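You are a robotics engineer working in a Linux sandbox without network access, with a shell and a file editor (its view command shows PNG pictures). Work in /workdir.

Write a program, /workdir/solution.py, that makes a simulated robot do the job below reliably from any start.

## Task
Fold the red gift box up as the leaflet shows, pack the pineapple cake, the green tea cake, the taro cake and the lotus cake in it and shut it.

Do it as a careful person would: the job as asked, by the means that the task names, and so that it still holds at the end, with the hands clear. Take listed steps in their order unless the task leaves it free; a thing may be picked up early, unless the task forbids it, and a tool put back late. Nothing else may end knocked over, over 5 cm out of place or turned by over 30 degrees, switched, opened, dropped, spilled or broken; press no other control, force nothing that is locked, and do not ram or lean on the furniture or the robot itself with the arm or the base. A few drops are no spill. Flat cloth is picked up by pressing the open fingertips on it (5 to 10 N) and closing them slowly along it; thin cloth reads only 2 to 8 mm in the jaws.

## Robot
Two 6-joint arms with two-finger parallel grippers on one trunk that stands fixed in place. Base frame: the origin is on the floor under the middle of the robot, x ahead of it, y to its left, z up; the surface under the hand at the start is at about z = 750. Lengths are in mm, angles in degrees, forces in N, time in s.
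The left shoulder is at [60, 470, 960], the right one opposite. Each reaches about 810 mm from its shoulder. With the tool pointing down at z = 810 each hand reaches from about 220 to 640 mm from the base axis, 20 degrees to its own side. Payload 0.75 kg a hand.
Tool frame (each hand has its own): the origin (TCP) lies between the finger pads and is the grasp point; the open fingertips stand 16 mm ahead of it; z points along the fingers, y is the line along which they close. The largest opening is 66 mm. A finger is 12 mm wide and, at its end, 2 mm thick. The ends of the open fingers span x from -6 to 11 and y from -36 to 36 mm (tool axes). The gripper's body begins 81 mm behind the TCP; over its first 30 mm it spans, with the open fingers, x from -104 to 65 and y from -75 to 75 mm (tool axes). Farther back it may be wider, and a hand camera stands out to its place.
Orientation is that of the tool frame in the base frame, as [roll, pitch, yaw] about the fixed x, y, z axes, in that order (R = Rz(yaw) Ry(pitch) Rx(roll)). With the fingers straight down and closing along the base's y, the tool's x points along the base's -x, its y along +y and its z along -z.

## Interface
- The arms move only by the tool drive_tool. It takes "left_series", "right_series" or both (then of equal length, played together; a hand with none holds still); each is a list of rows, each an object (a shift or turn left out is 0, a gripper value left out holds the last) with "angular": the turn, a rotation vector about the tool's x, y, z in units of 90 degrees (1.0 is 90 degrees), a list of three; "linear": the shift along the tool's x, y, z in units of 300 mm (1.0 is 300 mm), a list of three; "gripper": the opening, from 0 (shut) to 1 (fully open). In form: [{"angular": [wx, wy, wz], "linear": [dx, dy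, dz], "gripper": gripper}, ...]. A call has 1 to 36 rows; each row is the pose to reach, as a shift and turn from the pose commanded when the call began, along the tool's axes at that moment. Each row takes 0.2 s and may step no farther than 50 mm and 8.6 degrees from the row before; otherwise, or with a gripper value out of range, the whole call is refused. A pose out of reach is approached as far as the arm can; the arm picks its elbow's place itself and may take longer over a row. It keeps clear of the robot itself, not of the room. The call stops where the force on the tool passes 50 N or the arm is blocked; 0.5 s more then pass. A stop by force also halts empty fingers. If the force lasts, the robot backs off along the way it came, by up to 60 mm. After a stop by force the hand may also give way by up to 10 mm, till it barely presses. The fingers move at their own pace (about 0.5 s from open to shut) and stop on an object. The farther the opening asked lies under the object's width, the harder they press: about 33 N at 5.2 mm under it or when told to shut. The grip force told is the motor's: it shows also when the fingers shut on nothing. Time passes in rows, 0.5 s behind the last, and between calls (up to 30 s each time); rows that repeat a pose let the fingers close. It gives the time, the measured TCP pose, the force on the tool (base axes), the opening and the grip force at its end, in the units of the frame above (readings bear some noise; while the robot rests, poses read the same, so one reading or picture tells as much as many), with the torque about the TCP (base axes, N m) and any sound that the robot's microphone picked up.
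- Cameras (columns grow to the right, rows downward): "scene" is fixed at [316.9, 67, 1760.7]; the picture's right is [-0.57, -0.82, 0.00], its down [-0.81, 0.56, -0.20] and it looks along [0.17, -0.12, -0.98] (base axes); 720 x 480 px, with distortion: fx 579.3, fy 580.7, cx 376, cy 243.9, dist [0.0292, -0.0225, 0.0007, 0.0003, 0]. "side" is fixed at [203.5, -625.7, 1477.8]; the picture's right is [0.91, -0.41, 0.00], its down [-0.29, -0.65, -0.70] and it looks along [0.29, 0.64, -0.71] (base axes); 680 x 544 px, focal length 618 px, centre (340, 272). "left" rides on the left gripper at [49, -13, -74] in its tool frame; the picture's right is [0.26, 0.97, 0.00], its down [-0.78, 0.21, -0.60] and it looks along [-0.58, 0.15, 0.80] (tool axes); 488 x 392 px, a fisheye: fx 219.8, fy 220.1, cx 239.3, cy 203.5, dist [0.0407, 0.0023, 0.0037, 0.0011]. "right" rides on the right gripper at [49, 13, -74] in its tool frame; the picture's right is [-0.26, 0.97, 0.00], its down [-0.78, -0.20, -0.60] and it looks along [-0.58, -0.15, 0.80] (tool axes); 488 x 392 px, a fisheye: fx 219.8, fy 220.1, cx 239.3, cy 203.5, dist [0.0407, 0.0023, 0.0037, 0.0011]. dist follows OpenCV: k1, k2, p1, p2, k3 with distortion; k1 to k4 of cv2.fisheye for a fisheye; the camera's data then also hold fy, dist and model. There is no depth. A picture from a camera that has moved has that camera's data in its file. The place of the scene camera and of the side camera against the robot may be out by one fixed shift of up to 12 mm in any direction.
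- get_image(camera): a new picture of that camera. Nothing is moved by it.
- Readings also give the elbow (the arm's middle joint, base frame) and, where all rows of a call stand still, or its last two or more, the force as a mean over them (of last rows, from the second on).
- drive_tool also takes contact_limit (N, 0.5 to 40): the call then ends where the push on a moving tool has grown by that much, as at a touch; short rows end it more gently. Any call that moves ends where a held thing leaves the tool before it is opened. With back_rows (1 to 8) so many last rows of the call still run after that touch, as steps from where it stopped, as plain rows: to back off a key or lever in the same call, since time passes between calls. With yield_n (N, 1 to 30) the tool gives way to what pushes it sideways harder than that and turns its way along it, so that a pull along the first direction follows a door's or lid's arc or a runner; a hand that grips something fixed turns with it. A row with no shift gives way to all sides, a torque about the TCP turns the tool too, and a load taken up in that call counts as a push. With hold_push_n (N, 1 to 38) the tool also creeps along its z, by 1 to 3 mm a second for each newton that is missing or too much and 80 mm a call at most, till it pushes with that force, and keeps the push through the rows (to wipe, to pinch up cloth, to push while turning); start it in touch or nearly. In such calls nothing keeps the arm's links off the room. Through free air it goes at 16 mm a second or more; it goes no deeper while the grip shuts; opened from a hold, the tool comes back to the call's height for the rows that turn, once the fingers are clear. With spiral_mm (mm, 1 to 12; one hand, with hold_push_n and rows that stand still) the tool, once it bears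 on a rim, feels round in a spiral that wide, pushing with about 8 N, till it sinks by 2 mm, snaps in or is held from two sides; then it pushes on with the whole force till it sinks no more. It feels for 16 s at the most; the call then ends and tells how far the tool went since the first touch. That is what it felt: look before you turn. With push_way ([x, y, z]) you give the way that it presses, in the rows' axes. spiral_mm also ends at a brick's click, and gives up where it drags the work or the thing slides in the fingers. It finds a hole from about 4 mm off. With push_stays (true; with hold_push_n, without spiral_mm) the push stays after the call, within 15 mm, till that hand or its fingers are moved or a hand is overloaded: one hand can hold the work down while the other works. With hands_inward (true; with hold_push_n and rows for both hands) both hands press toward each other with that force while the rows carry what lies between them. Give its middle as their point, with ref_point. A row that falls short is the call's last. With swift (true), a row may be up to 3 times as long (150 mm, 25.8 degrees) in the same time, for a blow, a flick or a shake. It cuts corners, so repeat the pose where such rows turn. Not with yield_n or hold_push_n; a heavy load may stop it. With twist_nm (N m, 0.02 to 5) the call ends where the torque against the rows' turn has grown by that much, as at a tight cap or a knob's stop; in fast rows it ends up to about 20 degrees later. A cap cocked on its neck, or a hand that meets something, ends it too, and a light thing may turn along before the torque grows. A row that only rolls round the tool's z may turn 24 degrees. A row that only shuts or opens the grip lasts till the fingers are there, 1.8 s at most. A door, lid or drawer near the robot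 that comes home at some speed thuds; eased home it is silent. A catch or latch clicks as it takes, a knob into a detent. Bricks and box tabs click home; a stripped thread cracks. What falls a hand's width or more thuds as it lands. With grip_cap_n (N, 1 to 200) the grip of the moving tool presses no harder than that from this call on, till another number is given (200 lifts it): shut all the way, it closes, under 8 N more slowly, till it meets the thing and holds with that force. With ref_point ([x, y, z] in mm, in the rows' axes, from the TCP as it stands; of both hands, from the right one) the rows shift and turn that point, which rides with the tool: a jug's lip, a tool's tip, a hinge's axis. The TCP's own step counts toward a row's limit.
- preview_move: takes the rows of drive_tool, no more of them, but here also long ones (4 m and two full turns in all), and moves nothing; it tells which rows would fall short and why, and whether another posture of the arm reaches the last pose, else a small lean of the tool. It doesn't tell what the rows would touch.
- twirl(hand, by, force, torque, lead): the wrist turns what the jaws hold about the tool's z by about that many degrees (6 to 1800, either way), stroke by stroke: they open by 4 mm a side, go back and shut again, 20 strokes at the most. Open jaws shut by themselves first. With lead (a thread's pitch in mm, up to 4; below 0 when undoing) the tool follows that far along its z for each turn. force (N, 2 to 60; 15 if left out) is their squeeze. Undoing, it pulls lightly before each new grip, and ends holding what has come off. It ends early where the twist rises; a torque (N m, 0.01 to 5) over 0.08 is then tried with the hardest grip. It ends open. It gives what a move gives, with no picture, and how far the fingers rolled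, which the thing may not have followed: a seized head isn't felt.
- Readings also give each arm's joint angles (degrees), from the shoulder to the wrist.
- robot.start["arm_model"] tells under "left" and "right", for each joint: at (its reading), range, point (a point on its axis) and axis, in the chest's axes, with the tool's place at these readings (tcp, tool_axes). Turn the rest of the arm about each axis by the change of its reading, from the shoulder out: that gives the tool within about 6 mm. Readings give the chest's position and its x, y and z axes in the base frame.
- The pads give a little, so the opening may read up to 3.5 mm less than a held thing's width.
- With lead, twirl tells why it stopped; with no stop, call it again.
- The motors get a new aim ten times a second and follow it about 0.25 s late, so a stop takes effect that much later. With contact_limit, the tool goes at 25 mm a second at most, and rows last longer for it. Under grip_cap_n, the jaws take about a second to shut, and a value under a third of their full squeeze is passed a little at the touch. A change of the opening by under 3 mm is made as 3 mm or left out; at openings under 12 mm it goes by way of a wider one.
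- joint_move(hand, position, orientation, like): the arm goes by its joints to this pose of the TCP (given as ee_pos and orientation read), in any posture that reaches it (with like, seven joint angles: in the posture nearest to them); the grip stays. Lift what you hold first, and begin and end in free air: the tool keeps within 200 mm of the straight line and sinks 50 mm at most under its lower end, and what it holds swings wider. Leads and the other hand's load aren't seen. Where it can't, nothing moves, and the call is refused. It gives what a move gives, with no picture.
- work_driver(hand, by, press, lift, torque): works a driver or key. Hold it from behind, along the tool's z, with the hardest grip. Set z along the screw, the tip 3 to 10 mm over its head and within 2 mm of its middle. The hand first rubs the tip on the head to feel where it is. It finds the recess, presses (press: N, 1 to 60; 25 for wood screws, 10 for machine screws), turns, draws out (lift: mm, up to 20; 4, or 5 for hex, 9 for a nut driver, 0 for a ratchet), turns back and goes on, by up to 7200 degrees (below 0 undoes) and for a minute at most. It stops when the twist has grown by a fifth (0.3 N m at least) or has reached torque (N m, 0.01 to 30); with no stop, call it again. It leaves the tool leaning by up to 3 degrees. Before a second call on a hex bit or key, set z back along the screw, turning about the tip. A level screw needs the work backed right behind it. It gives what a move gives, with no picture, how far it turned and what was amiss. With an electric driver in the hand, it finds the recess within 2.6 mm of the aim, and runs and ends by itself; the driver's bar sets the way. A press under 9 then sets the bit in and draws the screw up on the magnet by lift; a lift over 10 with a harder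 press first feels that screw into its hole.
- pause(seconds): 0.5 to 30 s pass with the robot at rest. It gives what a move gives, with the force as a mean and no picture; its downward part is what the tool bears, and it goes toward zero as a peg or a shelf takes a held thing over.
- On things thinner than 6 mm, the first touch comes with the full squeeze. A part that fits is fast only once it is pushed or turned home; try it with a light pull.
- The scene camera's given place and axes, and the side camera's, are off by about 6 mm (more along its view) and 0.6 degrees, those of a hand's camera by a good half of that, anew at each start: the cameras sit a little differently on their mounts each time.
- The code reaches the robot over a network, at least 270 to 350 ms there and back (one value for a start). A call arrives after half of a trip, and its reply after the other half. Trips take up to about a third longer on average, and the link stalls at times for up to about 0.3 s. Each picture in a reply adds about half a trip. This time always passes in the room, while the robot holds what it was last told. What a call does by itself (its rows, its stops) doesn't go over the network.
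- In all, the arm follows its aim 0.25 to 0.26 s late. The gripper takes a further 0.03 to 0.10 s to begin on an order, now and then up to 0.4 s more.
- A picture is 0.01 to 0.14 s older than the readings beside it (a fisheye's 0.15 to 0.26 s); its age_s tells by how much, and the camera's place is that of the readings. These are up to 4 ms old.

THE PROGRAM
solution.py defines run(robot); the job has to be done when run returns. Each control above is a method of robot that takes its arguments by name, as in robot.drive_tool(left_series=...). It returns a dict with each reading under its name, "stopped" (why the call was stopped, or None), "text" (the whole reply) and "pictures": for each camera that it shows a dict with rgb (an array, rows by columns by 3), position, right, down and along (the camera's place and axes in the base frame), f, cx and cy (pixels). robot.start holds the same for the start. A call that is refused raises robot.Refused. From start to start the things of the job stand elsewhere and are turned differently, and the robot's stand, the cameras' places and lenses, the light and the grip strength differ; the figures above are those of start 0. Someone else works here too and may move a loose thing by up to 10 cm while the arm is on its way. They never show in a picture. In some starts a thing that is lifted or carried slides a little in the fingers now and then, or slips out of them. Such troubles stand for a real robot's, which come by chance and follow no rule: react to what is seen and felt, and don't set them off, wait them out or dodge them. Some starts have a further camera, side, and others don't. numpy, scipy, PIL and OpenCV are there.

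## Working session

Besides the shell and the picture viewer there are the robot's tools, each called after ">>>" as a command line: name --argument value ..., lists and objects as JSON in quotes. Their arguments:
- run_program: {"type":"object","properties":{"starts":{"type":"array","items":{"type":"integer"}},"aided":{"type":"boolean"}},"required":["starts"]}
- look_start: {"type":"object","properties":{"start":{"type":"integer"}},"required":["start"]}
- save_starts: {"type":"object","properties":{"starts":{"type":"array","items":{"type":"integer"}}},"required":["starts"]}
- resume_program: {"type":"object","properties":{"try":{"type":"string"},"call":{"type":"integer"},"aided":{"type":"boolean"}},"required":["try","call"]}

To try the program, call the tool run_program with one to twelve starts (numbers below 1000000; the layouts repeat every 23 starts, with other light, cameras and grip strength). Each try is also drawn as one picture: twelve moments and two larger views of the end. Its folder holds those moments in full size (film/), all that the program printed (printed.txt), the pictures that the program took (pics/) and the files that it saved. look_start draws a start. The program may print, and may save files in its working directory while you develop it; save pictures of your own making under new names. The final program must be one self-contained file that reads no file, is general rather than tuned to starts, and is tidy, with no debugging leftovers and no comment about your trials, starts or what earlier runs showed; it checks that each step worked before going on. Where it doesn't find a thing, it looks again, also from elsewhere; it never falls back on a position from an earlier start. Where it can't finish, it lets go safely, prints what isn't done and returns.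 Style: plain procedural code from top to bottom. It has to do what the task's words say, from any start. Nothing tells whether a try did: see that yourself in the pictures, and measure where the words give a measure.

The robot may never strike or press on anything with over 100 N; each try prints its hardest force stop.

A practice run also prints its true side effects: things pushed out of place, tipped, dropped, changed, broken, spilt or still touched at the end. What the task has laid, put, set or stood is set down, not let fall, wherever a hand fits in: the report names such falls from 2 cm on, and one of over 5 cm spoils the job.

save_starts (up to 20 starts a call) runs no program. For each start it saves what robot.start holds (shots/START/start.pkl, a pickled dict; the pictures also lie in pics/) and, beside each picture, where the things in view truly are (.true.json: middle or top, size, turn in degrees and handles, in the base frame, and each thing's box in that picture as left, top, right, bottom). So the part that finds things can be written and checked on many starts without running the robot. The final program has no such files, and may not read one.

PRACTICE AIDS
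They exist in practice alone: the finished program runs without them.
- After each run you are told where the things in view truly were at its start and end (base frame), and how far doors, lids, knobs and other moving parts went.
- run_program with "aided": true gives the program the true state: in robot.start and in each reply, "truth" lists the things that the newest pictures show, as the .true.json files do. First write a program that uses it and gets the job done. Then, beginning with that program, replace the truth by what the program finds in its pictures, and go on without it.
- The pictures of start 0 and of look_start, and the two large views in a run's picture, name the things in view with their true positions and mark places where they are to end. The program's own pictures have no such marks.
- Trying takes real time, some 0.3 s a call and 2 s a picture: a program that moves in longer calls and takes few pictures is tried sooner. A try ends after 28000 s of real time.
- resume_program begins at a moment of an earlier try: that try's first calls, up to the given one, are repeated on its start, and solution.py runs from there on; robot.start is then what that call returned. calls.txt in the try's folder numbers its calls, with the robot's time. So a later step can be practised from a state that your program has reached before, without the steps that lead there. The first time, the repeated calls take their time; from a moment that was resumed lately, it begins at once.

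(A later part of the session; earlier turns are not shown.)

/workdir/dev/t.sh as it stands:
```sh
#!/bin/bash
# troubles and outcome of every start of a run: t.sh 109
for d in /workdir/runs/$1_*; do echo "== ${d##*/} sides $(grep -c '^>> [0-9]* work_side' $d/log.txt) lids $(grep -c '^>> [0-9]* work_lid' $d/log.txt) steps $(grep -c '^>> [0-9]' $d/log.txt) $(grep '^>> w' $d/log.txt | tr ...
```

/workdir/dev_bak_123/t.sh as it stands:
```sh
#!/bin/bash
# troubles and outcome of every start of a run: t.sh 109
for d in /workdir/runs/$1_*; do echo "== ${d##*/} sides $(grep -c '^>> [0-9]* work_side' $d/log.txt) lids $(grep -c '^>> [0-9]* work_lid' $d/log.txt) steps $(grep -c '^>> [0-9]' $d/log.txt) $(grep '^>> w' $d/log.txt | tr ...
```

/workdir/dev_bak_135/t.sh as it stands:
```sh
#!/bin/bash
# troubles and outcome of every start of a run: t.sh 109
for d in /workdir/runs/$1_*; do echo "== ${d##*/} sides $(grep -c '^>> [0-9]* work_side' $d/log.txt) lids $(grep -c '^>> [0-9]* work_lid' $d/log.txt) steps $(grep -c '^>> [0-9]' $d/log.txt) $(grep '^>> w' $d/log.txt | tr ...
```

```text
truly, at the start (base frame, mm): red gift box middle [436.0, 163.0, 747.0], turned 92.0 degrees; pineapple cake middle [311.0, 386.0, 757.0], turned 55.0 degrees; red gift box inside top [432.0, 163.0, 749.0], turned 92.0 degrees; green tea cake middle [538.0, 401.0, 757.0], turned 78.0 degrees; taro cake middle [335.0, -302.0, 757.0], turned -180.0 degrees; lotus cake middle [493.0, -225.0, 757.0], turned -133.0 degrees; red gift box right inner wall middle [429.0, 337.0, 747.0], turned to 0.0 degrees (shut 90.0, open 0.0); red gift box right wall top middle [431.0, 308.0, 747.0], turned to 0.0 degrees (shut 90.0, open 0.0); red gift box right outer wall middle [432.0, 278.0, 747.0], turned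 to -0.0 degrees (shut 90.0, open 0.0); red gift box right front ear middle [511.0, 274.0, 747.0], turned to -0.0 degrees (shut 90.0, open 0.0); red gift box right back ear middle [353.0, 269.0, 747.0], turned to 0.0 degrees (shut 90.0, open 0.0); red gift box left lid wing middle [279.0, 61.0, 747.0], turned to 0.0 degrees (shut 90.0, open 0.0); red gift box left back ear middle [361.0, 52.0, 747.0], turned to 0.0 degrees (shut 90.0, open 0.0); red gift box right lid wing middle [272.0, 253.0, 747.0], turned to 0.0 degrees (shut 90.0, open 0.0); red gift box left inner wall middle [442.0, -11.0, 747.0], turned to 0.0 degrees (shut 90.0, open 0.0); red gift box left wall top middle [441.0, 18.0, 747.0], turned to 0.0 degrees (shut 90.0, open 0.0)
truly, at the end (base frame, mm): red gift box right wall top middle [407.0, 116.0, 800.0], turned to 92.9 degrees (shut 90.0, open 0.0); red gift box left wall top middle [422.0, -53.0, 800.0], turned to 93.0 degrees (shut 90.0, open 0.0); red gift box right outer wall middle [406.0, 120.0, 774.0], turned to 89.5 degrees (shut 90.0, open 0.0); red gift box right lid wing middle [407.0, 109.0, 779.0], turned to 88.8 degrees (shut 90.0, open 0.0); red gift box right inner wall middle [407.0, 113.0, 774.0], turned to 86.4 degrees (shut 90.0, open 0.0); red gift box left outer wall middle [422.0, -57.0, 774.0], turned to 89.5 degrees (shut 90.0, open 0.0); red gift box left lid wing middle [420.0, -46.0, 779.0], turned to 88.8 degrees (shut 90.0, open 0.0); red gift box left inner wall middle [421.0, -49.0, 774.0], turned to 86.2 degrees (shut 90.0, open 0.0); red gift box lid middle [414.0, 32.0, 798.0], turned to 91.5 degrees (shut 90.0, open 0.0); red gift box back wall middle [361.0, 27.0, 774.0], turned to 91.0 degrees (shut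 90.0, open 0.0); red gift box front wall middle [468.0, 36.0, 774.0], turned to 89.3 degrees (shut 90.0, open 0.0); leaflet middle [787.0, 55.0, 878.0], turned -82.0 degrees
truly, parts that move: red gift box right inner wall turns from 90 (shut) to 0 (open) degrees: 0 at the start, -1.4 to 136.6 on the way, 86.4 at the end; red gift box right wall top turns from 90 (shut) to 0 (open) degrees: 0 at the start, -4.6 to 94.5 on the way, 92.9 at the end; red gift box right outer wall turns from 90 (shut) to 0 (open) degrees: -0 at the start, -0 to 90.7 on the way, 89.5 at the end; red gift box right front ear turns from 90 (shut) to 0 (open) degrees: -0 at the start, -47.2 to 156.1 on the way, 89.4 at the end; red gift box right back ear turns from 90 (shut) to 0 (open) degrees: 0 at the start, -35.9 to 162.8 on the way, 89.5 at the end; red gift box left lid wing turns from 90 (shut) to 0 (open) degrees: 0 at the start, 0 to 97.1 on the way, 88.8 at the end; red gift box left back ear turns from 90 (shut) to 0 (open) degrees: 0 at the start, -62.4 to 160.4 on the way, 89.5 at the end; red gift box right lid wing turns from 90 (shut) to 0 (open) degrees: 0 at the start, -3.9 to 99.8 on the way, 88.8 at the end

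start 1070: the program ran to its end; ended at 1614 s after 791 calls; force stops 0; side effects: none; picture: runs/194_start1070/film.png
truly, at the start (base frame, mm): red gift box middle [402.0, 71.0, 747.0], turned -165.0 degrees; pineapple cake middle [416.0, 259.0, 757.0], turned -19.0 degrees; red gift box inside top [403.0, 67.0, 749.0], turned -165.0 degrees; green tea cake middle [322.0, 255.0, 757.0], turned -136.0 degrees; taro cake middle [494.0, -397.0, 757.0], turned 37.0 degrees; lotus cake middle [283.0, -105.0, 757.0], turned 113.0 degrees; red gift box front wall middle [381.0, 149.0, 747.0], turned to 0.0 degrees (shut 90.0, open 0.0); red gift box left front ear middle [485.0, 176.0, 747.0], turned to -0.0 degrees (shut 90.0, open 0.0); red gift box right front ear middle [276.0, 119.0, 747.0], turned to -0.0 degrees (shut 90.0, open 0.0); red gift box right lid wing middle [351.0, -109.0, 747.0], turned to 0.0 degrees (shut 90.0, open 0.0); red gift box right back ear middle [318.0, -34.0, 747.0], turned to 0.0 degrees (shut 90.0, open 0.0); red gift box lid middle [444.0, -83.0, 747.0], turned to -0.0 degrees (shut 90.0, open 0.0); red gift box left outer wall middle [513.0, 102.0, 747.0], turned to -0.0 degrees (shut 90.0, open 0.0); red gift box right outer wall middle [291.0, 41.0, 747.0], turned to -0.0 degrees (shut 90.0, open 0.0); red gift box back wall middle [423.0, -7.0, 747.0], turned to -0.0 degrees (shut 90.0, open 0.0); red gift box left wall top middle [541.0, 109.0, 747.0], turned to 0.0 degrees (shut 90.0, open 0.0)
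truly, at the end (base frame, mm): red gift box middle [444.0, 39.0, 747.0], turned 99.0 degrees; red gift box right lid wing middle [433.0, 116.0, 819.0], turned to 87.5 degrees (shut 90.0, open 0.0); red gift box right wall top middle [431.0, 123.0, 800.0], turned to 92.4 degrees (shut 90.0, open 0.0); red gift box right outer wall middle [430.0, 126.0, 774.0], turned to 89.5 degrees (shut 90.0, open 0.0); red gift box right inner wall middle [431.0, 119.0, 774.0], turned to 86.8 degrees (shut 90.0, open 0.0); red gift box tuck flap middle [495.0, 46.0, 866.0], turned to 37.5 degrees (shut 90.0, open 0.0); red gift box lid middle [432.0, 37.0, 833.0], turned to 50.1 degrees (shut 90.0, open 0.0); red gift box left lid wing middle [456.0, -38.0, 819.0], turned to 88.1 degrees (shut 90.0, open 0.0); red gift box left wall top middle [456.0, -46.0, 800.0], turned to 92.4 degrees (shut 90.0, open 0.0)
truly, parts that move: red gift box front wall turns from 90 (shut) to 0 (open) degrees: 0 at the start, 0 to 151.1 on the way, 90.8 at the end; red gift box left front ear turns from 90 (shut) to 0 (open) degrees: -0 at the start, -40.6 to 151.3 on the way, 89.5 at the end; red gift box right front ear turns from 90 (shut) to 0 (open) degrees: -0 at the start, -40.6 to 153.7 on the way, 89.5 at the end; red gift box right lid wing turns from 90 (shut) to 0 (open) degrees: 0 at the start, 0 to 89.9 on the way, 87.5 at the end; red gift box right back ear turns from 90 (shut) to 0 (open) degrees: 0 at the start, -28 to 166 on the way, 89.5 at the end; red gift box lid turns from 90 (shut) to 0 (open) degrees: -0 at the start, -92.4 to 86.8 on the way, 50.1 at the end; red gift box left outer wall turns from 90 (shut) to 0 (open) degrees: -0 at the start, -0 to 90.5 on the way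, 89.5 at the end; red gift box right outer wall turns from 90 (shut) to 0 (open) degrees: -0 at the start, -0 to 90.6 on the way, 89.5 at the end

start 1071: the program ran to its end; ended at 1744 s after 850 calls; force stops 0; side effects: none; picture: runs/194_start1071/film.png
truly, at the start (base frame, mm): red gift box middle [399.0, -41.0, 743.0], turned 28.0 degrees; pineapple cake middle [561.0, 215.0, 753.0], turned -177.0 degrees; red gift box inside top [397.0, -38.0, 745.0], turned 28.0 degrees; green tea cake middle [367.0, 319.0, 753.0], turned -52.0 degrees; taro cake middle [366.0, -259.0, 753.0], turned -147.0 degrees; lotus cake middle [503.0, -405.0, 753.0], turned -41.0 degrees; red gift box left front ear middle [340.0, -161.0, 743.0], turned to -0.0 degrees (shut 90.0, open 0.0); red gift box front wall middle [436.0, -112.0, 743.0], turned to 0.0 degrees (shut 90.0, open 0.0); red gift box left outer wall middle [297.0, -94.0, 743.0], turned to -0.0 degrees (shut 90.0, open 0.0); red gift box left wall top middle [271.0, -108.0, 743.0], turned to 0.0 degrees (shut 90.0, open 0.0); red gift box left inner wall middle [245.0, -122.0, 743.0], turned to 0.0 degrees (shut 90.0, open 0.0); red gift box lid middle [326.0, 100.0, 743.0], turned to -0.0 degrees (shut 90.0, open 0.0); red gift box tuck flap middle [291.0, 167.0, 743.0], turned to -0.0 degrees (shut 90.0, open 0.0); red gift box right lid wing middle [410.0, 146.0, 743.0], turned to 0.0 degrees (shut 90.0, open 0.0); red gift box back wall middle [362.0, 30.0, 743.0], turned to -0.0 degrees (shut 90.0, open 0.0); red gift box left lid wing middle [240.0, 57.0, 743.0], turned to 0.0 degrees (shut 90.0, open 0.0)
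truly, at the end (base frame, mm): red gift box right wall top middle [422.0, 111.0, 796.0], turned to 93.2 degrees (shut 90.0, open 0.0); red gift box left wall top middle [428.0, -59.0, 796.0], turned to 92.5 degrees (shut 90.0, open 0.0); red gift box right outer wall middle [422.0, 115.0, 770.0], turned to 89.5 degrees (shut 90.0, open 0.0); red gift box right lid wing middle [422.0, 104.0, 775.0], turned to 88.8 degrees (shut 90.0, open 0.0); red gift box left outer wall middle [428.0, -62.0, 770.0], turned to 89.5 degrees (shut 90.0, open 0.0); red gift box right inner wall middle [422.0, 108.0, 770.0], turned to 86.0 degrees (shut 90.0, open 0.0); red gift box left lid wing middle [427.0, -51.0, 775.0], turned to 88.8 degrees (shut 90.0, open 0.0); red gift box left inner wall middle [428.0, -55.0, 770.0], turned to 86.7 degrees (shut 90.0, open 0.0); red gift box lid middle [424.0, 26.0, 794.0], turned to 91.5 degrees (shut 90.0, open 0.0); red gift box back wall middle [371.0, 25.0, 770.0], turned to 91.0 degrees (shut 90.0, open 0.0); red gift box front wall middle [479.0, 28.0, 769.0], turned to 89.5 degrees (shut 90.0, open 0.0); leaflet middle [793.0, -58.0, 874.0], turned -79.0 degrees
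truly, parts that move: red gift box left front ear turns from 90 (shut) to 0 (open) degrees: -0 at the start, -39.5 to 153.4 on the way, 89.5 at the end; red gift box front wall turns from 90 (shut) to 0 (open) degrees: 0 at the start, -0.1 to 151.1 on the way, 89.5 at the end; red gift box left outer wall turns from 90 (shut) to 0 (open) degrees: -0 at the start, -0 to 90.6 on the way, 89.5 at the end; red gift box left wall top turns from 90 (shut) to 0 (open) degrees: 0 at the start, -2.6 to 94.6 on the way, 92.5 at the end; red gift box left inner wall turns from 90 (shut) to 0 (open) degrees: 0 at the start, -1.5 to 139.1 on the way, 86.7 at the end; red gift box lid turns from 90 (shut) to 0 (open) degrees: -0 at the start, -96 to 91.5 on the way, 91.5 at the end; red gift box tuck flap turns from 90 (shut) to 0 (open) degrees: -0 at the start, -1.5 to 111 on the way, 88 at the end; red gift box right lid wing turns from 90 (shut) to 0 (open) degrees: 0 at the start, -4.5 to 97.5 on the way, 88.8 at the end

start 1072: the program ran to its end; ended at 1170 s after 570 calls; force stops 0; side effects: none; picture: runs/194_start1072/film.png
truly, at the start (base frame, mm): red gift box middle [379.0, -52.0, 752.0], turned -49.0 degrees; pineapple cake middle [355.0, 192.0, 761.0], turned 87.0 degrees; red gift box inside top [382.0, -49.0, 753.0], turned -49.0 degrees; green tea cake middle [555.0, 318.0, 761.0], turned -67.0 degrees; taro cake middle [440.0, -352.0, 761.0], turned -4.0 degrees; lotus cake middle [358.0, -408.0, 761.0], turned 105.0 degrees; red gift box left back ear middle [369.0, 82.0, 752.0], turned to 0.0 degrees (shut 90.0, open 0.0); red gift box left inner wall middle [266.0, 81.0, 752.0], turned to 0.0 degrees (shut 90.0, open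 0.0); red gift box left wall top middle [285.0, 59.0, 752.0], turned to 0.0 degrees (shut 90.0, open 0.0); red gift box left outer wall middle [305.0, 36.0, 752.0], turned to -0.0 degrees (shut 90.0, open 0.0); red gift box left lid wing middle [439.0, 126.0, 752.0], turned to 0.0 degrees (shut 90.0, open 0.0); red gift box left front ear middle [249.0, -21.0, 752.0], turned to -0.0 degrees (shut 90.0, open 0.0); red gift box back wall middle [441.0, 1.0, 752.0], turned to -0.0 degrees (shut 90.0, open 0.0); red gift box front wall middle [318.0, -104.0, 752.0], turned to 0.0 degrees (shut 90.0, open 0.0); red gift box lid middle [501.0, 52.0, 752.0], turned to -0.0 degrees (shut 90.0, open 0.0); red gift box right front ear middle [390.0, -185.0, 752.0], turned to -0.0 degrees (shut 90.0, open 0.0)
truly, at the end (base frame, mm): red gift box left wall top middle [414.0, -60.0, 805.0], turned to 93.0 degrees (shut 90.0, open 0.0); red gift box right wall top middle [416.0, 111.0, 805.0], turned to 93.1 degrees (shut 90.0, open 0.0); red gift box left outer wall middle [414.0, -63.0, 779.0], turned to 89.5 degrees (shut 90.0, open 0.0); red gift box left lid wing middle [413.0, -52.0, 783.0], turned to 88.8 degrees (shut 90.0, open 0.0); red gift box left inner wall middle [414.0, -56.0, 779.0], turned to 86.2 degrees (shut 90.0, open 0.0); red gift box right outer wall middle [416.0, 114.0, 779.0], turned to 89.5 degrees (shut 90.0, open 0.0); red gift box right lid wing middle [415.0, 103.0, 783.0], turned to 88.8 degrees (shut 90.0, open 0.0); red gift box right inner wall middle [416.0, 107.0, 779.0], turned to 86.1 degrees (shut 90.0, open 0.0); red gift box lid middle [414.0, 25.0, 803.0], turned to 91.3 degrees (shut 90.0, open 0.0); red gift box back wall middle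 [361.0, 26.0, 779.0], turned to 91.2 degrees (shut 90.0, open 0.0); red gift box front wall middle [469.0, 25.0, 778.0], turned to 89.3 degrees (shut 90.0, open 0.0); leaflet middle [777.0, 75.0, 883.0], turned -83.0 degrees
truly, parts that move: red gift box left back ear turns from 90 (shut) to 0 (open) degrees: 0 at the start, -34.9 to 161.7 on the way, 89.5 at the end; red gift box left inner wall turns from 90 (shut) to 0 (open) degrees: 0 at the start, 0 to 117.1 on the way, 86.2 at the end; red gift box left wall top turns from 90 (shut) to 0 (open) degrees: 0 at the start, -2.7 to 94.5 on the way, 93 at the end; red gift box left outer wall turns from 90 (shut) to 0 (open) degrees: -0 at the start, -0 to 90.5 on the way, 89.5 at the end; red gift box left lid wing turns from 90 (shut) to 0 (open) degrees: 0 at the start, -1.2 to 97.4 on the way, 88.8 at the end; red gift box left front ear turns from 90 (shut) to 0 (open) degrees: -0 at the start, -49.2 to 153.8 on the way, 89.5 at the end; red gift box back wall turns from 90 (shut) to 0 (open) degrees: -0 at the start, -0 to 160.5 on the way, 91.2 at the end; red gift box front wall turns from 90 (shut) to 0 (open) degrees: 0 at the start, 0 to 153.3 on the way, 89.3 at the end

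start 1073: the program ran to its end; ended at 1272 s after 645 calls; force stops 0; side effects: none; picture: runs/194_start1073/film.png
truly, at the start (base frame, mm): red gift box middle [284.0, -51.0, 746.0], turned -125.0 degrees; pineapple cake middle [546.0, 19.0, 755.0], turned 162.0 degrees; red gift box inside top [287.0, -54.0, 747.0], turned -125.0 degrees; green tea cake middle [319.0, 355.0, 755.0], turned -17.0 degrees; taro cake middle [531.0, -360.0, 755.0], turned 35.0 degrees; lotus cake middle [359.0, -400.0, 755.0], turned 155.0 degrees; red gift box left outer wall middle [351.0, 42.0, 746.0], turned to -0.0 degrees (shut 90.0, open 0.0); red gift box left wall top middle [368.0, 67.0, 746.0], turned to 0.0 degrees (shut 90.0, open 0.0); red gift box right lid wing middle [359.0, -223.0, 746.0], turned to 0.0 degrees (shut 90.0, open 0.0); red gift box left inner wall middle [385.0, 91.0, 746.0], turned to 0.0 degrees (shut 90.0, open 0.0); red gift box left back ear middle [411.0, -9.0, 746.0], turned to 0.0 degrees (shut 90.0, open 0.0); red gift box left front ear middle [282.0, 83.0, 746.0], turned to -0.0 degrees (shut 90.0, open 0.0); red gift box tuck flap middle [475.0, -187.0, 746.0], turned to -0.0 degrees (shut 90.0, open 0.0); red gift box back wall middle [350.0, -98.0, 746.0], turned to -0.0 degrees (shut 90.0, open 0.0); red gift box front wall middle [219.0, -5.0, 746.0], turned to 0.0 degrees (shut 90.0, open 0.0); red gift box right back ear middle [286.0, -186.0, 746.0], turned to 0.0 degrees (shut 90.0, open 0.0)
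truly, at the end (base frame, mm): red gift box left wall top middle [422.0, -65.0, 799.0], turned to 93.2 degrees (shut 90.0, open 0.0); red gift box right wall top middle [427.0, 105.0, 799.0], turned to 93.3 degrees (shut 90.0, open 0.0); red gift box left outer wall middle [422.0, -68.0, 773.0], turned to 89.5 degrees (shut 90.0, open 0.0); red gift box left lid wing middle [422.0, -57.0, 777.0], turned to 88.8 degrees (shut 90.0, open 0.0); red gift box right outer wall middle [427.0, 109.0, 773.0], turned to 89.5 degrees (shut 90.0, open 0.0); red gift box left inner wall middle [422.0, -61.0, 773.0], turned to 86.0 degrees (shut 90.0, open 0.0); red gift box right lid wing middle [427.0, 97.0, 777.0], turned to 88.8 degrees (shut 90.0, open 0.0); red gift box right inner wall middle [427.0, 101.0, 773.0], turned to 85.9 degrees (shut 90.0, open 0.0); red gift box lid middle [424.0, 20.0, 797.0], turned to 91.4 degrees (shut 90.0, open 0.0); red gift box back wall middle [371.0, 22.0, 773.0], turned to 91.1 degrees (shut 90.0, open 0.0); red gift box front wall middle [479.0, 18.0, 772.0], turned to 89.3 degrees (shut 90.0, open 0.0); leaflet middle [721.0, -157.0, 877.0], turned -85.0 degrees
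truly, parts that move: red gift box left outer wall turns from 90 (shut) to 0 (open) degrees: -0 at the start, -0.2 to 90.5 on the way, 89.5 at the end; red gift box left wall top turns from 90 (shut) to 0 (open) degrees: 0 at the start, -3.2 to 96.2 on the way, 93.2 at the end; red gift box right lid wing turns from 90 (shut) to 0 (open) degrees: 0 at the start, 0 to 97.9 on the way, 88.8 at the end; red gift box left inner wall turns from 90 (shut) to 0 (open) degrees: 0 at the start, 0 to 113.4 on the way, 86 at the end; red gift box left back ear turns from 90 (shut) to 0 (open) degrees: 0 at the start, -71.8 to 159.6 on the way, 89.5 at the end; red gift box left front ear turns from 90 (shut) to 0 (open) degrees: -0 at the start, -51.2 to 152.6 on the way, 89.4 at the end; red gift box tuck flap turns from 90 (shut) to 0 (open) degrees: -0 at the start, -0.9 to 106.4 on the way, 88.1 at the end; red gift box back wall turns from 90 (shut) to 0 (open) degrees: -0 at the start, -1.8 to 160.3 on the way, 91.1 at the end

start 1074: the program ran to its end; ended at 1551 s after 747 calls; force stops 0; side effects: none; picture: runs/194_start1074/film.png
truly, at the start (base frame, mm): red gift box middle [389.0, 74.0, 755.0], turned -69.0 degrees; pineapple cake middle [522.0, 362.0, 764.0], turned -121.0 degrees; red gift box inside top [393.0, 75.0, 756.0], turned -69.0 degrees; green tea cake middle [572.0, 295.0, 764.0], turned 176.0 degrees; taro cake middle [611.0, -94.0, 764.0], turned 42.0 degrees; lotus cake middle [655.0, -180.0, 764.0], turned 140.0 degrees; red gift box left wall top middle [337.0, 209.0, 755.0], turned to 0.0 degrees (shut 90.0, open 0.0); red gift box left outer wall middle [347.0, 181.0, 755.0], turned to -0.0 degrees (shut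 90.0, open 0.0); red gift box left inner wall middle [326.0, 236.0, 755.0], turned to 0.0 degrees (shut 90.0, open 0.0); red gift box left back ear middle [424.0, 204.0, 755.0], turned to 0.0 degrees (shut 90.0, open 0.0); red gift box left front ear middle [276.0, 146.0, 755.0], turned to -0.0 degrees (shut 90.0, open 0.0); red gift box left lid wing middle [504.0, 221.0, 755.0], turned to 0.0 degrees (shut 90.0, open 0.0); red gift box back wall middle [464.0, 103.0, 755.0], turned to -0.0 degrees (shut 90.0, open 0.0); red gift box front wall middle [314.0, 45.0, 755.0], turned to 0.0 degrees (shut 90.0, open 0.0); red gift box lid middle [538.0, 131.0, 755.0], turned to -0.0 degrees (shut 90.0, open 0.0); red gift box tuck flap middle [608.0, 159.0, 755.0], turned to -0.0 degrees (shut 90.0, open 0.0)
truly, at the end (base frame, mm): red gift box middle [418.0, 21.0, 755.0], turned 90.0 degrees; pineapple cake middle [438.0, 51.0, 767.0], turned -90.0 degrees; red gift box inside top [414.0, 21.0, 756.0], turned 90.0 degrees; green tea cake middle [395.0, 49.0, 767.0], turned -90.0 degrees; taro cake middle [439.0, -12.0, 767.0], turned 90.0 degrees; lotus cake middle [393.0, -13.0, 767.0], turned 90.0 degrees; red gift box right lid wing middle [358.0, 99.0, 865.0], turned to 85.2 degrees (shut 90.0, open 0.0); red gift box right wall top middle [417.0, 106.0, 808.0], turned to 93.3 degrees (shut 90.0, open 0.0); red gift box right outer wall middle [417.0, 109.0, 782.0], turned to 89.5 degrees (shut 90.0, open 0.0); red gift box left lid wing middle [359.0, -55.0, 864.0], turned to 96.2 degrees (shut 90.0, open 0.0); red gift box right front ear middle [448.0, 106.0, 780.0], turned to 89.5 degrees (shut 90.0, open 0.0); red gift box right inner wall middle [417.0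, 102.0, 782.0], turned to 85.9 degrees (shut 90.0, open 0.0); red gift box left wall top middle [418.0, -64.0, 808.0], turned to 93.5 degrees (shut 90.0, open 0.0); red gift box tuck flap middle [308.0, 20.0, 923.0], turned to -1.2 degrees (shut 90.0, open 0.0); red gift box left outer wall middle [418.0, -68.0, 782.0], turned to 89.5 degrees (shut 90.0, open 0.0); red gift box left inner wall middle [418.0, -61.0, 782.0], turned to 85.7 degrees (shut 90.0, open 0.0)
truly, parts that move: red gift box left wall top turns from 90 (shut) to 0 (open) degrees: 0 at the start, -2.6 to 95.1 on the way, 93.5 at the end; red gift box left outer wall turns from 90 (shut) to 0 (open) degrees: -0 at the start, -0 to 90.5 on the way, 89.5 at the end; red gift box left inner wall turns from 90 (shut) to 0 (open) degrees: 0 at the start, -0.1 to 118.2 on the way, 85.7 at the end; red gift box left back ear turns from 90 (shut) to 0 (open) degrees: 0 at the start, -33.9 to 159.2 on the way, 89.5 at the end; red gift box left front ear turns from 90 (shut) to 0 (open) degrees: -0 at the start, -50.4 to 153.9 on the way, 89.5 at the end; red gift box left lid wing turns from 90 (shut) to 0 (open) degrees: 0 at the start, 0 to 104.5 on the way, 96.2 at the end; red gift box back wall turns from 90 (shut) to 0 (open) degrees: -0 at the start, -0 to 159.9 on the way, 90.6 at the end; red gift box front wall turns from 90 (shut) to 0 (open) degrees: 0 at the start, 0 to 153.5 on the way, 89.5 at the end
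```

```bash
cd /workdir/dev; ./t.sh 194 | cut -c1-250
```

```text
== 194_start1063 sides 6 lids 1 steps 39  w 10.0 w 17.8
The box is folded, packed and shut.
== 194_start1064 sides 0 lids 0 steps 24 
TROUBLE stopped in row 2 (right hand): the force on the tool changed by as much as was asked ['drag_blank:817']
TROUBLE stopped in row 8 (right hand): the force on the tool changed by as much as was asked ['push_blank:894']
TROUBLE stopped in row 3 (right hand): the force on the tool changed by as much as was asked ['drag_blank:817']
TROUBLE stopped in row 15 (right hand): the force on the tool changed by as much as was asked ['push_blank:894']
TROUBLE stopped in row 2 (right hand): the force on the tool changed by as much as was asked ['drag_blank:817']
TROUBLE stopped in row 21 (right hand): the force on the tool changed by as much as was asked ['push_blank:894']
TROUBLE stopped in row 3 (right hand): the force on the tool changed by as much as was asked ['drag_blank:817']
TROUBLE stopped in row 12 (right hand): the force on the tool changed by as much as was asked ['push_blank:894']
TROUBLE stopped in row 2 (right hand): the force on the tool changed by as much as was asked ['drag_blank:817']
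TROUBLE the flat box is out of reach ['push_blank:890']
TROUBLE the flat box doesn't slide into place ['place_blank:1729']
Not done: bring the flat box to hand; raise the front wall; 
== 194_start1065 sides 6 lids 1 steps 38  w 21.0 w 8.4
TROUBLE the green tea cake isn't in the fingers ['park:1501', 'pick:1478']
The box is folded, packed and shut.
== 194_start1066 sides 6 lids 1 steps 39  w 19.8 w 18.9
The box is folded, packed and shut.
== 194_start1067 sides 6 lids 1 steps 40  w 10.0 w 17.7
TROUBLE the taro cake isn't in the fingers ['pack:1530', 'pick:1478']
The box is folded, packed and shut.
== 194_start1068 sides 6 lids 1 steps 37  w 8.1 w 8.1
The box is folded, packed and shut.
== 194_start1069 sides 6 lids 1 steps 44  w 13.4 w 8.0
TROUBLE the taro cake isn't in the fingers ['park:1501', 'pick:1478']
TROUBLE stopped in row 18 (right hand): the force on the tool changed by as much as was asked ['drag_blank:817']
The box is folded, packed and shut.
== 194_start1070 sides 6 lids 4 steps 44  w 8.3 w 7.9
TROUBLE the lotus cake isn't in the fingers ['park:1501', 'pick:1478']
TROUBLE the lid doesn't stay shut ['shut_lid:1864']
Not done: shut the lid.
== 194_start1071 sides 6 lids 1 steps 51  w 11.0 w 8.0
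TROUBLE stopped in row 5 (left hand): the held thing left the tool ['park:1501', 'pick:1476']
TROUBLE stopped in row 8 (left hand): the force on the tool changed by as much as was asked ['drag_blank:817']
TROUBLE stopped in row 8 (left hand): the force on the tool changed by as much as was asked ['push_blank:894']
TROUBLE stopped in row 5 (left hand): the force on the tool changed by as much as was asked ['drag_blank:817']
TROUBLE stopped in row 8 (left hand): the force on the tool changed by as much as was asked ['push_blank:894']
TROUBLE stopped in row 5 (left hand): the force on the tool changed by as much as was asked ['drag_blank:817']
The box is folded, packed and shut.
== 194_start1072 sides 6 lids 1 steps 38  w 8.6 w 18.4
The box is folded, packed and shut.
== 194_start1073 sides 6 lids 2 steps 40  w 12.0 w 18.7
TROUBLE stopped in row 6 (left hand): the held thing left the tool ['pack:1536']
TROUBLE stopped in row 13 (left hand): the arm was blocked ['work_lid:1666', 'press_lid:1673']
The box is folded, packed and shut.
== 194_start1074 sides 6 lids 0 steps 44  w 9.9 w 16.9
TROUBLE stopped in row 6 (left hand): the held thing left the tool ['pack:1536']
TROUBLE the lid's flaps don't stay folded ['shut_lid:1859', 'fold_flaps:1854']
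Not done: shut the lid.
```

```bash
cd /workdir/dev; grep -v "^#\|near\|found" ../runs/194_start1064/log.txt | cut -c1-150 | sed -n 6,80p; echo; grep -v "^#\|near\|found" ../runs/194_start1074/log.txt | cut -c1-260 | tail -26 | sed -E 's/(back|bear.|fear.|front|inner.|outer.|top.)=[0-9]+ //g'; echo;  grep -v "^#\|near\|found" ../runs/194_start1070/log.txt | cut -c1-260 | tail -28 | sed -E 's/(back|bear.|fear.|front|inner.|outer.|top.)=[0-9]+ //g'; cat l.py
```

```text
>> 84 park green tea
>> 103 place_blank
look 0.85 (0s) box [ 404.2 -165.4  753.2] -56.1 moved [-0.2 -0.1 -0. ] 
>> 109 drag_blank
   ! 113 stopped in row 2 (right hand): the force on the tool changed by as much as was asked; the commanded pose now lies on the row's line, as far a
TROUBLE stopped in row 2 (right hand): the force on the tool changed by as much as was asked; the commanded pose now lies on the row's line, as far al
look 0.85 (0s) box [ 404.2 -165.5  753.2] -56.0 moved [ 0. -0.  0.] 
>> 130 push_blank
   ! 134 stopped in row 8 (right hand): the force on the tool changed by as much as was asked; the commanded pose now lies on the row's line, as far a
TROUBLE stopped in row 8 (right hand): the force on the tool changed by as much as was asked; the commanded pose now lies on the row's line, as far al
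look 0.85 (0s) box [ 404.2 -165.3  753.2] -56.0 moved [-0.1  0.1  0. ] 
>> 149 drag_blank
   ! 153 stopped in row 3 (right hand): the force on the tool changed by as much as was asked; the commanded pose now lies on the row's line, as far a
TROUBLE stopped in row 3 (right hand): the force on the tool changed by as much as was asked; the commanded pose now lies on the row's line, as far al
look 0.85 (0s) box [ 404.4 -165.4  753.2] -56.0 moved [ 0.1  0.  -0. ] 
>> 170 push_blank
look 0.85 (0s) box [338.8 -84.4 753.2] -37.1 moved [ 7.9 -8.7  0.2] 
>> 181 push_blank
   ! 185 stopped in row 15 (right hand): the force on the tool changed by as much as was asked; the commanded pose now lies on the row's line, as far 
TROUBLE stopped in row 15 (right hand): the force on the tool changed by as much as was asked; the commanded pose now lies on the row's line, as far a
look 0.85 (0s) box [347.1 -92.9 753.2] -45.1 moved [11.7 -1.8 -8. ] 
>> 200 drag_blank
   ! 204 stopped in row 2 (right hand): the force on the tool changed by as much as was asked; the commanded pose now lies on the row's line, as far a
TROUBLE stopped in row 2 (right hand): the force on the tool changed by as much as was asked; the commanded pose now lies on the row's line, as far al
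look 0.85 (0s) box [347.  -92.8 753.2] -45.1 moved [-0.1 -0.   0. ] 
>> 221 push_blank
look 0.86 (0s) box [ 370.8 -122.6  753.2] -50.5 moved [-55.8  -6.8   4.6] 
>> 232 push_blank
look 0.85 (0s) box [ 361.1 -102.   753.2] -56.8 moved [ 2.4  2.1 -0.1] 
>> 243 push_blank
   ! 247 stopped in row 21 (right hand): the force on the tool changed by as much as was asked; the commanded pose now lies on the row's line, as far 
TROUBLE stopped in row 21 (right hand): the force on the tool changed by as much as was asked; the commanded pose now lies on the row's line, as far a
look 0.86 (0s) box [335.1 -60.2 753.2] -48.3 moved [-49.2   1.2   8.5] 
>> 262 drag_blank
   ! 266 stopped in row 3 (right hand): the force on the tool changed by as much as was asked; the commanded pose now lies on the row's line, as far a
TROUBLE stopped in row 3 (right hand): the force on the tool changed by as much as was asked; the commanded pose now lies on the row's line, as far al
look 0.85 (0s) box [335.2 -60.4 753.2] -48.2 moved [ 0.2 -0.1  0.1] 
>> 283 push_blank
   ! 287 stopped in row 12 (right hand): the force on the tool changed by as much as was asked; the commanded pose now lies on the row's line, as far 
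TROUBLE stopped in row 12 (right hand): the force on the tool changed by as much as was asked; the commanded pose now lies on the row's line, as far a
look 0.85 (0s) box [328.7 -48.9 753.2] -45.1 moved [-12.9   2.8   3.1] 
>> 302 drag_blank
   ! 306 stopped in row 2 (right hand): the force on the tool changed by as much as was asked; the commanded pose now lies on the row's line, as far a
TROUBLE stopped in row 2 (right hand): the force on the tool changed by as much as was asked; the commanded pose now lies on the row's line, as far al
look 0.85 (0s) box [328.7 -49.  753.2] -45.1 moved [ 0.1 -0.1  0. ] 
>> 323 push_blank
look 0.85 (0s) box [313.4 -46.4 753.2] -28.8 moved [ -0.3 -10.3   0.6] 
>> 334 push_blank
look 0.85 (0s) box [309.1 -46.7 753.2] -24.1 moved [-0.1 -3.   0.7] 
>> 345 push_blank
look 0.84 (0s) box [301.2 -43.3 753.2] -22.4 moved [ 6.5 -2.1 -0.8] 
>> 356 push_blank
look 0.84 (0s) box [297.5 -52.5 753.2] -21.8 moved [-1.5  7.4 -1.3] 
>> 367 push_blank
look 0.84 (0s) box [292.2 -55.7 753.2] -26.2 moved [-1.6  1.9 -0.3] 
>> 378 push_blank
TROUBLE the flat box is out of reach ['push_blank:890']
look 0.84 (0s) box [292.2 -55.8 753.2] -26.2 moved [ 0.  -0.1  0. ] 
TROUBLE the flat box doesn't slide into place ['place_blank:1729']
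Not done: bring the flat box to hand; raise the front wall; 
CHECKPOINT end call 406

>> 519 pack green tea
look 0.68 (2s) box [402.6   6.7 753.6] 90.6 moved [-0.6 -0.2  0. ] lid=-45 tuck=-6
>> 539 shut_lid
>> 539 bring
look 0.67 (2s) box [429.   24.7 753.6] 89.2 moved [-0.3  1.  -0.8] lid=-46 tuck=-3
>> 552 work_wing left wing+
look 0.63 (2s) box [429.2  20.5 753.6] 88.4 moved [-4.1 -0.2 -0.8] lid=-29 wing+=86
>> 572 work_wing right wing-
look 0.61 (2s) box [428.2  24.3 753.6] 89.0 moved [3.7 1.1 0.7] lid=-30 wing+=86 wing-=63
>> 592 work_wing right wing-
look 0.61 (3s) box [426.7  25.3 753.6] 89.2 moved [0.9 1.5 0.1] lid=-28 wing+=86 wing-=64
>> 613 work_wing right wing-
look 0.61 (2s) box [425.5  24.1 753.6] 89.4 moved [-1.1  1.2  0.2] lid=-28 wing+=86 wing-=61
>> 634 work_wing right wing-
look 0.61 (2s) box [423.9  23.9 753.6] 89.7 moved [-0.3  1.5  0.2] lid=-28 wing+=86 wing-=58
>> 655 work_wing right wing-
look 0.61 (2s) box [422.2  24.3 753.6] 90.2 moved [0.4 1.7 0.5] lid=-29 wing+=86 wing-=58
>> 675 work_wing right wing-
look 0.61 (2s) box [421.   24.5 753.6] 90.6 moved [0.3 1.3 0.4] lid=-27 wing+=86 wing-=58
>> 695 work_wing right wing-
look 0.61 (2s) box [419.6  24.3 753.6] 90.8 moved [-0.2  1.4  0.2] lid=-28 wing+=86 wing-=58
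>> 715 work_wing right wing-
look 0.61 (2s) box [418.4  24.5 753.6] 91.1 moved [0.3 1.1 0.3] lid=-28 wing+=86 wing-=61
TROUBLE the lid's flaps don't stay folded ['shut_lid:1859', 'fold_flaps:1854']
Not done: shut the lid.
CHECKPOINT end call 747

>> 583 shut_lid
>> 583 bring
look 0.60 (2s) box [428.9  24.3 746.4] 90.3 moved [-0.7  1.1  0.3] lid=-43 top-=90
>> 596 work_wing left wing+
look 0.57 (2s) box [427.2  20.5 746.4] 89.6 moved [-3.9  1.8 -0.7] lid=-29 wing+=87
>> 616 work_wing right wing-
look 0.56 (2s) box [427.7  22.  746.4] 90.2 moved [ 1.5 -0.6  0.6] lid=-29 wing+=87 wing-=89
>> 636 work_tuck
look 0.52 (3s) box [428.1  22.2 746.4] 90.0 moved [ 0.3 -0.3 -0.2] lid=-28 tuck=49 wing+=87 wing-=88
>> 657 work_lid
   lid r at [-64.1  -9.1  59.1] aim [-64. -10.  56.] F [-4.4  2.5 18.7] w 0.0
look 0.66 (3s) box [408.8  22.  746.4] 93.1 moved [-0.3 19.2  3.1] lid=49 tuck=38 wing+=81 wing-=85
>> 682 bring
look 0.66 (1s) box [426.6  25.  746.4] 89.9 moved [-0.   3.4 -0.1] lid=48 tuck=38 wing+=75 wing-=77
>> 695 work_lid
   lid r at [-63.6  -7.   56.2] aim [-64. -10.  56.] F [-2.4  2.7 17.1] w 0.0
look 0.67 (3s) box [436.6  43.1 746.4] 95.4 moved [ 18.1 -10.    5.5] lid=50 tuck=39 wing+=75 wing-=76
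>> 717 bring
look 0.66 (1s) box [429.7  24.6 746.4] 89.9 moved [-0.4  0.3 -0.1] lid=49 tuck=39 wing+=75 wing-=76
>> 730 work_lid
   lid r at [-65.5  -7.2  58.3] aim [-64. -10.  56.] F [-7.5  8.1 18.2] w 0.0
look 0.66 (3s) box [434.9  28.7 746.4] 93.2 moved [ 4.1 -5.2  3.3] lid=50 tuck=38 wing+=75 wing-=76
>> 755 work_lid
   lid r at [-64.  -10.2  58.3] aim [-64. -10.  56.] F [-2.1  1.3 16.8] w 0.0
look 0.66 (3s) box [444.8  38.8 746.4] 98.4 moved [  9.6 -10.4   5.2] lid=50 tuck=38 wing+=75 wing-=76
TROUBLE the lid doesn't stay shut ['shut_lid:1864']
Not done: shut the lid.
CHECKPOINT end call 791


# ---------------------------------------------------------------- the lid

def lid_frame(panel, **folds):
    return STATE["box"] @ panel_frames({**STATE["folds"], **folds})[panel]


def astride(hand, frame, u, v, slant, off=0.0):
    """The fingertips on either side of a panel's plane, coming from the hand's own side."""
    s, a = SIDE[hand], np.radians(slant)
    return frame @ pose(axes([-s * np.cos(a), -np.sin(a), 0], [0, 45 - slant, 0]), [s * u, v, CARD / 2 + off])


def fold_wing(hand, name):
    """Lead a wing of the upright lid round its crease with one finger, while the other passes behind the lid."""
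    def at(angle, radius=32):
        a = np.radians(angle)
        x, off = radius * np.cos(a) + 3.5 * np.sin(a), radius * np.sin(a) - 2 * np.cos(a)
        grip = 42 if angle < 100 else off + np.interp(angle, [120, 150], [8, 2])
        return astride(hand, lid_frame("lid"), 77 + x, 170, 25, off - grip / 2), grip

    start, end = min(STATE["folds"][name], 70) - 28, 157
    go(hand, shift(0, 0, 40) @ at(start, 70)[0], 42)
    move(hand, at(start, 70)[0], at(start)[0])
    settle(hand, 2)
    angles = np.r_[np.linspace(start, end, 22), end, end, np.linspace(end, 88, 8)]
    send({hand: [(command_for(hand, at(a)[0], 3 * lid_frame(name, **{name: a})[:3, 2]), at(a)[1]) for a in angles]})
    move(hand, ARM[hand]["aim"] @ shift(0, 0, -70))
    STATE["folds"][name] = 90


def work_wing(hand, name):
    """One hand stands the lid upright and holds it across its flat tuck flap; the other folds its wing."""
    holder, rest = other(hand), STATE["folds"]["lid"]
    arc = [astride(holder, lid_frame("lid", lid=a), 5, 193, 78) for a in np.linspace(rest, 0, 6)]
    go(holder, arc[0] @ shift(0, 0, -110), 50)
    move(holder, arc[0])
    move(holder, grip=0)
    move(holder, *arc, speed=70, force=-10 * UP)
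    STATE["folds"]["lid"] = 0
    fold_wing(hand, name)
    STATE["folds"]["lid"] = max(rest, -28)
    move(holder, astride(holder, lid_frame("lid"), 5, 193, 78), speed=70, force=-3 * UP)
    move(holder, grip=50)
    move(holder, ARM[holder]["aim"] @ shift(0, 0, -110))


def hold_tray():
    wall = touching("right", [-85, 0, 57], 38)
    go("right", shift(0, -10, 25) @ wall, 0)
    settle("right")
    move("right", wall, speed=30)
    move("right", force=-17 * UP)


def work_tuck():
    """Take the tuck flap by its faces and turn it round its crease."""
    lid, tuck = STATE["folds"]["lid"], STATE["folds"]["tuck"]
    arc = [astride("left", lid_frame("tuck", lid=a, tuck=b), 0, 221, 68) for a, b in
           np.vstack([np.linspace((lid, tuck), (-48, 108), 10), np.linspace((-48, 108), (-30, 55), 5)])]
    hold_tray()
    go("left", arc[0] @ shift(0, 0, -90), 50)
    move("left", arc[0])
    settle("left", 2)
    move("left", grip=0)
    move("left", *arc, speed=70)
    move("left", grip=40)
    move("left", arc[-1] @ shift(0, 0, -70))
    let_go("right")
    STATE["folds"].update(lid=-30, tuck=50)


def lead_tuck(fold):
    """Draw the lid down with one fingertip on its tuck flap and then the other on its top, and lead the flap in behind the front wall.

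    The fingertips work close to the hand that holds the tray, so that the tray doesn't turn. The push is matched to the crease."""
    def at(lid, tuck, lean, off=0):
        R = turn(1, np.radians(lean))[:3, :3] @ axes([0, -0.58, -1], [0, -1, 0])
        p, across = apply(lid_frame("tuck", lid=lid, tuck=tuck), [-45, 242, -off]), -R[:, 1] * np.sign(R[0, 1])
        top = lid_frame("lid", lid=lid)
        grip = min(66, (top[:3, 3] - p) @ top[:3, 2] / (across @ top[:3, 2])) if lid > 53 else 66
        return pose(R, p + grip / 2 * across + 3 * UP), grip

    def play(*keys):
        rows = {hand: [] for hand in HANDS}
        for A, B in zip(keys, keys[1:]):
            for lid, tuck, lean, push, press in np.linspace(A, B, 4 + int(np.abs(np.subtract(B, A)).max() / 4))[1:]:
                T, grip = at(lid, tuck, lean)
                rows["left"].append((command_for("left", T, push * lid_frame("tuck", lid=lid, tuck=tuck)[:3, 2] - press * UP), grip))
                rows["right"].append((command_for("right", ARM["right"]["aim"], 0.7 * push * AHEAD - 17 * UP), 0))
        send(rows)

    start, push = (STATE["folds"]["lid"], STATE["folds"]["tuck"]), 4
    first = at(*start, 0, 14)[0]
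    go("left", shift(0, 0, 70) @ first, 66)
    move("left", first)
    settle("left")
    play((*start, 0, 0, 0), (min(start[0] + 35, 51), max(start[1], 62), 0, 0, 0), (53, 85, 6, 3, 1), (56, fold, 14, push, 2))
    for _ in range(4):
        lag = (tip_pose("left") - ARM["left"]["aim"])[0, 3]
        if lag > 1:
            push = min(9, push + 0.35 * lag)
            play(*2 * [(56, fold, 14, push, 2)])
    play((56, fold, 14, push, 2), (63, fold - 1, 15, push, 2), (70, 106, 16, push, 2), (75, 103, 14, 0, 4))


def work_lid(fold):
    """One hand holds the tray while the other tucks the lid in; then the first presses the lid down."""
    hold_tray()
    if STATE["folds"]["lid"] < 68:
        lead_tuck(fold)
    press_lid()


def press_lid():
    shut = touching("right", [-64, -10, 56], 38)
    move("right")
    move("right", shift(0, -26, 38) @ shut, shift(0, 0, 34) @ shut, shift(0, 0, 23) @ shut, speed=50)
    move("left", ARM["left"]["aim"] @ shift(0, 0, -90), speed=40)
    for z, highest in ((12, 23), (6, 17), (0, 6)):
        move("right", shift(0, 0, z) @ shut, speed=25, force=(z - 12) * UP)
        if (tip_pose("right") - shut)[2, 3] > highest:
            raise Trouble("the lid doesn't go down")
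    let_go("right")
    STATE["folds"].update(lid=90, tuck=90)
```

```bash
cd /workdir/dev; grep "^   !" ../runs/194_start1064/log.txt | head -3 | cut -c1-600; cat v.py; cat pk.sh
```

```text
   ! 113 stopped in row 2 (right hand): the force on the tool changed by as much as was asked; the commanded pose now lies on the row's line, as far along as the tool got
   ! 134 stopped in row 8 (right hand): the force on the tool changed by as much as was asked; the commanded pose now lies on the row's line, as far along as the tool got
   ! 153 stopped in row 3 (right hand): the force on the tool changed by as much as was asked; the commanded pose now lies on the row's line, as far along as the tool got


def votes(pic):
    """+1 where the picture shows red card, -1 where it shows the table, 0 elsewhere; at half size."""
    if "votes" not in pic:
        red, even = redness(pic)
        pic["votes"] = np.where(red > 0.22, 1, np.where(even[..., 1] > 0.5, -1, 0)).astype(np.float32)[::2, ::2]
    return pic["votes"]


OUTLINES = {name: np.vstack([np.linspace(a, b, 1 + int(np.linalg.norm(np.subtract(b, a)) / 30), endpoint=False)
                             for a, b in zip(panel[4], panel[4][1:] + panel[4][:1])]) for name, panel in PANELS.items()}


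def overlap(pics, box, folds):
    """How well the model covers the red in the pictures, and no table."""
    frames = panel_frames(folds)
    points = np.vstack([apply(box @ frames[name], np.c_[P, np.full(len(P), CARD / 2)]) for name, P in OUTLINES.items()])
    cuts = np.cumsum([len(P) for P in OUTLINES.values()])[:-1]
    score = 0.0
    for pic in pics:
        mask = np.zeros(votes(pic).shape, np.uint8)
        for part in np.split(np.round(project(pic, apply(inv(pic["pose"]), points)) * 4).astype(np.int32), cuts):
            cv2.fillPoly(mask, [part], 1, shift=3)
        score += votes(pic)[mask > 0].sum() / max((votes(pic) > 0).sum(), 1000)
    return score / len(pics)


def fit_edges(pics, box, folds, names):
    """Refine the box's place and the named folds on the card's outline."""
    folds = dict(folds)
    spread = np.r_[10, 10, 0.1, [8.0] * len(names)]
    for reach in (8, 5, 3):
        marks = []
        for pic in pics:
            panel, P, pixels, normals, _ = silhouette(pic, inv(pic["pose"]) @ box, folds)
            gap = find_edges(pic, pixels, normals, reach) if len(P) else np.zeros(0)
            seen = np.isfinite(gap)
            index = [list(PANELS).index(name) for name in panel[seen]]
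            marks.append((pic, index, np.c_[P[seen], np.ones(seen.sum())], normals[seen], (pixels + normals * gap[:, None])[seen]))

        def misses(x):
            x = x * spread
            frames = np.array(list(panel_frames({**folds, **{n: folds[n] + d for n, d in zip(names, x[3:])}}).values()))
            return np.concatenate([np.sum((project(pic, np.einsum("nij,nj->ni", (inv(pic["pose"]) @ box @ level(x[0], x[1], 0, x[2]) @ frames)[index], P))
                                           - goal) * normals, 1) for pic, index, P, normals, goal in marks])

        x = np.zeros(len(spread))
        first = misses(x)
        J = np.array([misses(step) - first for step in 1e-3 * np.eye(len(x))]).T / 1e-3
        for _ in range(6):
            weight = 1 / (1 + (4 * (first + J @ x) / reach) ** 2)
            firmness = 0.25 * J.T @ (J * weight[:, None]) + np.eye(len(x))
            x = -np.linalg.solve(firmness, 0.25 * J.T @ (weight * first))
        x = x * spread
        box = box @ level(x[0], x[1], 0, x[2])
        folds.update({n: folds[n] + d for n, d in zip(names, x[3:])})
    return box, folds


RANGES = {"front": (0, 108), "back": (0, 108), "lid": (-84, 96), "tuck": (-48, 108), "outer": (0, 96), "top": (0, 96),
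          "inner": (0, 96), "fear": (-60, 108), "bear": (-60, 108), "wing": (-24, 108)}


def climb(pics, box, folds, step):
    """Shift and turn the model by steps for as long as it fits the better for it."""
    for _ in range(12):
        tries = [box] + [box @ level(x, y, 0, w / 150) for x, y, w in step * np.vstack([np.eye(3), -np.eye(3)])]
        best = np.argmax([overlap(pics, T, folds) for T in tries])
        if best == 0:
            break
        box = tries[best]
    return box


def fit_box(pics, box, groups):
    """Bring the model into line with the pictures; each group names folds that are searched for together."""
    def search(names, ranges):
        old, trust = [folds[name] for name in names], [5e-4 if name == "tuck" else 2e-5 for name in names]
        best = max(itertools.product(*ranges),
                   key=lambda new: overlap(pics, box, {**folds, **dict(zip(names, new))}) - np.abs(np.subtract(new, old)) @ trust)
        folds.update(zip(names, best))

    folds = dict(STATE["folds"])
    for step in (12, 6, 3):
        for names in map(str.split, groups):
            if step > 3:
                search(names, [np.arange(*RANGES[name.strip("+-")], 6.0 * len(names)) for name in names])
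            else:
                search(names[-1:], [np.arange(*RANGES[names[-1].strip("+-")], 4.0)])
            if step < 12:
                search(names, [folds[name] + np.arange(-6, 7, 3) for name in names])
        box = climb(pics, box, folds, step)
    box, folds = fit_edges(pics, box, folds, sorted(STATE["loose"]))
    return overlap(pics, box, folds), box, folds


def update_box(pics, groups):
    """Fit the box where it should be; if it fits poorly there, search for it all round."""
    STATE["loose"].update(*map(str.split, groups))
    fit = fit_box(pics, STATE["box"], groups)
    if fit[0] < 0.78:
        folds = STATE["folds"]
        starts = [climb(pics, climb(pics, STATE["box"] @ turn(2, yaw), folds, 48), folds, 24) for yaw in np.radians(range(0, 360, 30))]
        starts.sort(key=lambda T: -overlap(pics, T, folds))
        elsewhere = max((fit_box(pics, T, groups) for T in starts[:3]), key=FIRST)
        if elsewhere[0] > fit[0] + 0.02:
            fit = elsewhere
    STATE["box"], STATE["folds"] = fit[1:]
    return fit[0]
#!/bin/bash
# pk.sh [run] idx... : stack peek pictures into v/m.png
python3 - "$@" <<'P'
import sys,glob,cv2,numpy as np
a=sys.argv[1:]; run=sorted(glob.glob('/workdir/runs/*'))[-1]
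if a and '_' in a[0]: run='/workdir/runs/'+a.pop(0)
fs=[f'{run}/pk{int(i):02d}.png' for i in a] or sorted(glob.glob(run+'/pk*.png'))
rows=[[]]
for f in fs:
    im=cv2.imread(f)
    if im is None: continue
    if sum(i.shape[1] for i in rows[-1])+im.shape[1]>1960: rows.append([])
    rows[-1].append(im)
rows=[np.hstack(r) for r in rows]; w=max(r.shape[1] for r in rows)
cv2.imwrite('/workdir/v/m.png',np.vstack([np.pad(r,((0,0),(0,w-r.shape[1]),(0,0))) for r in rows]))
P
```

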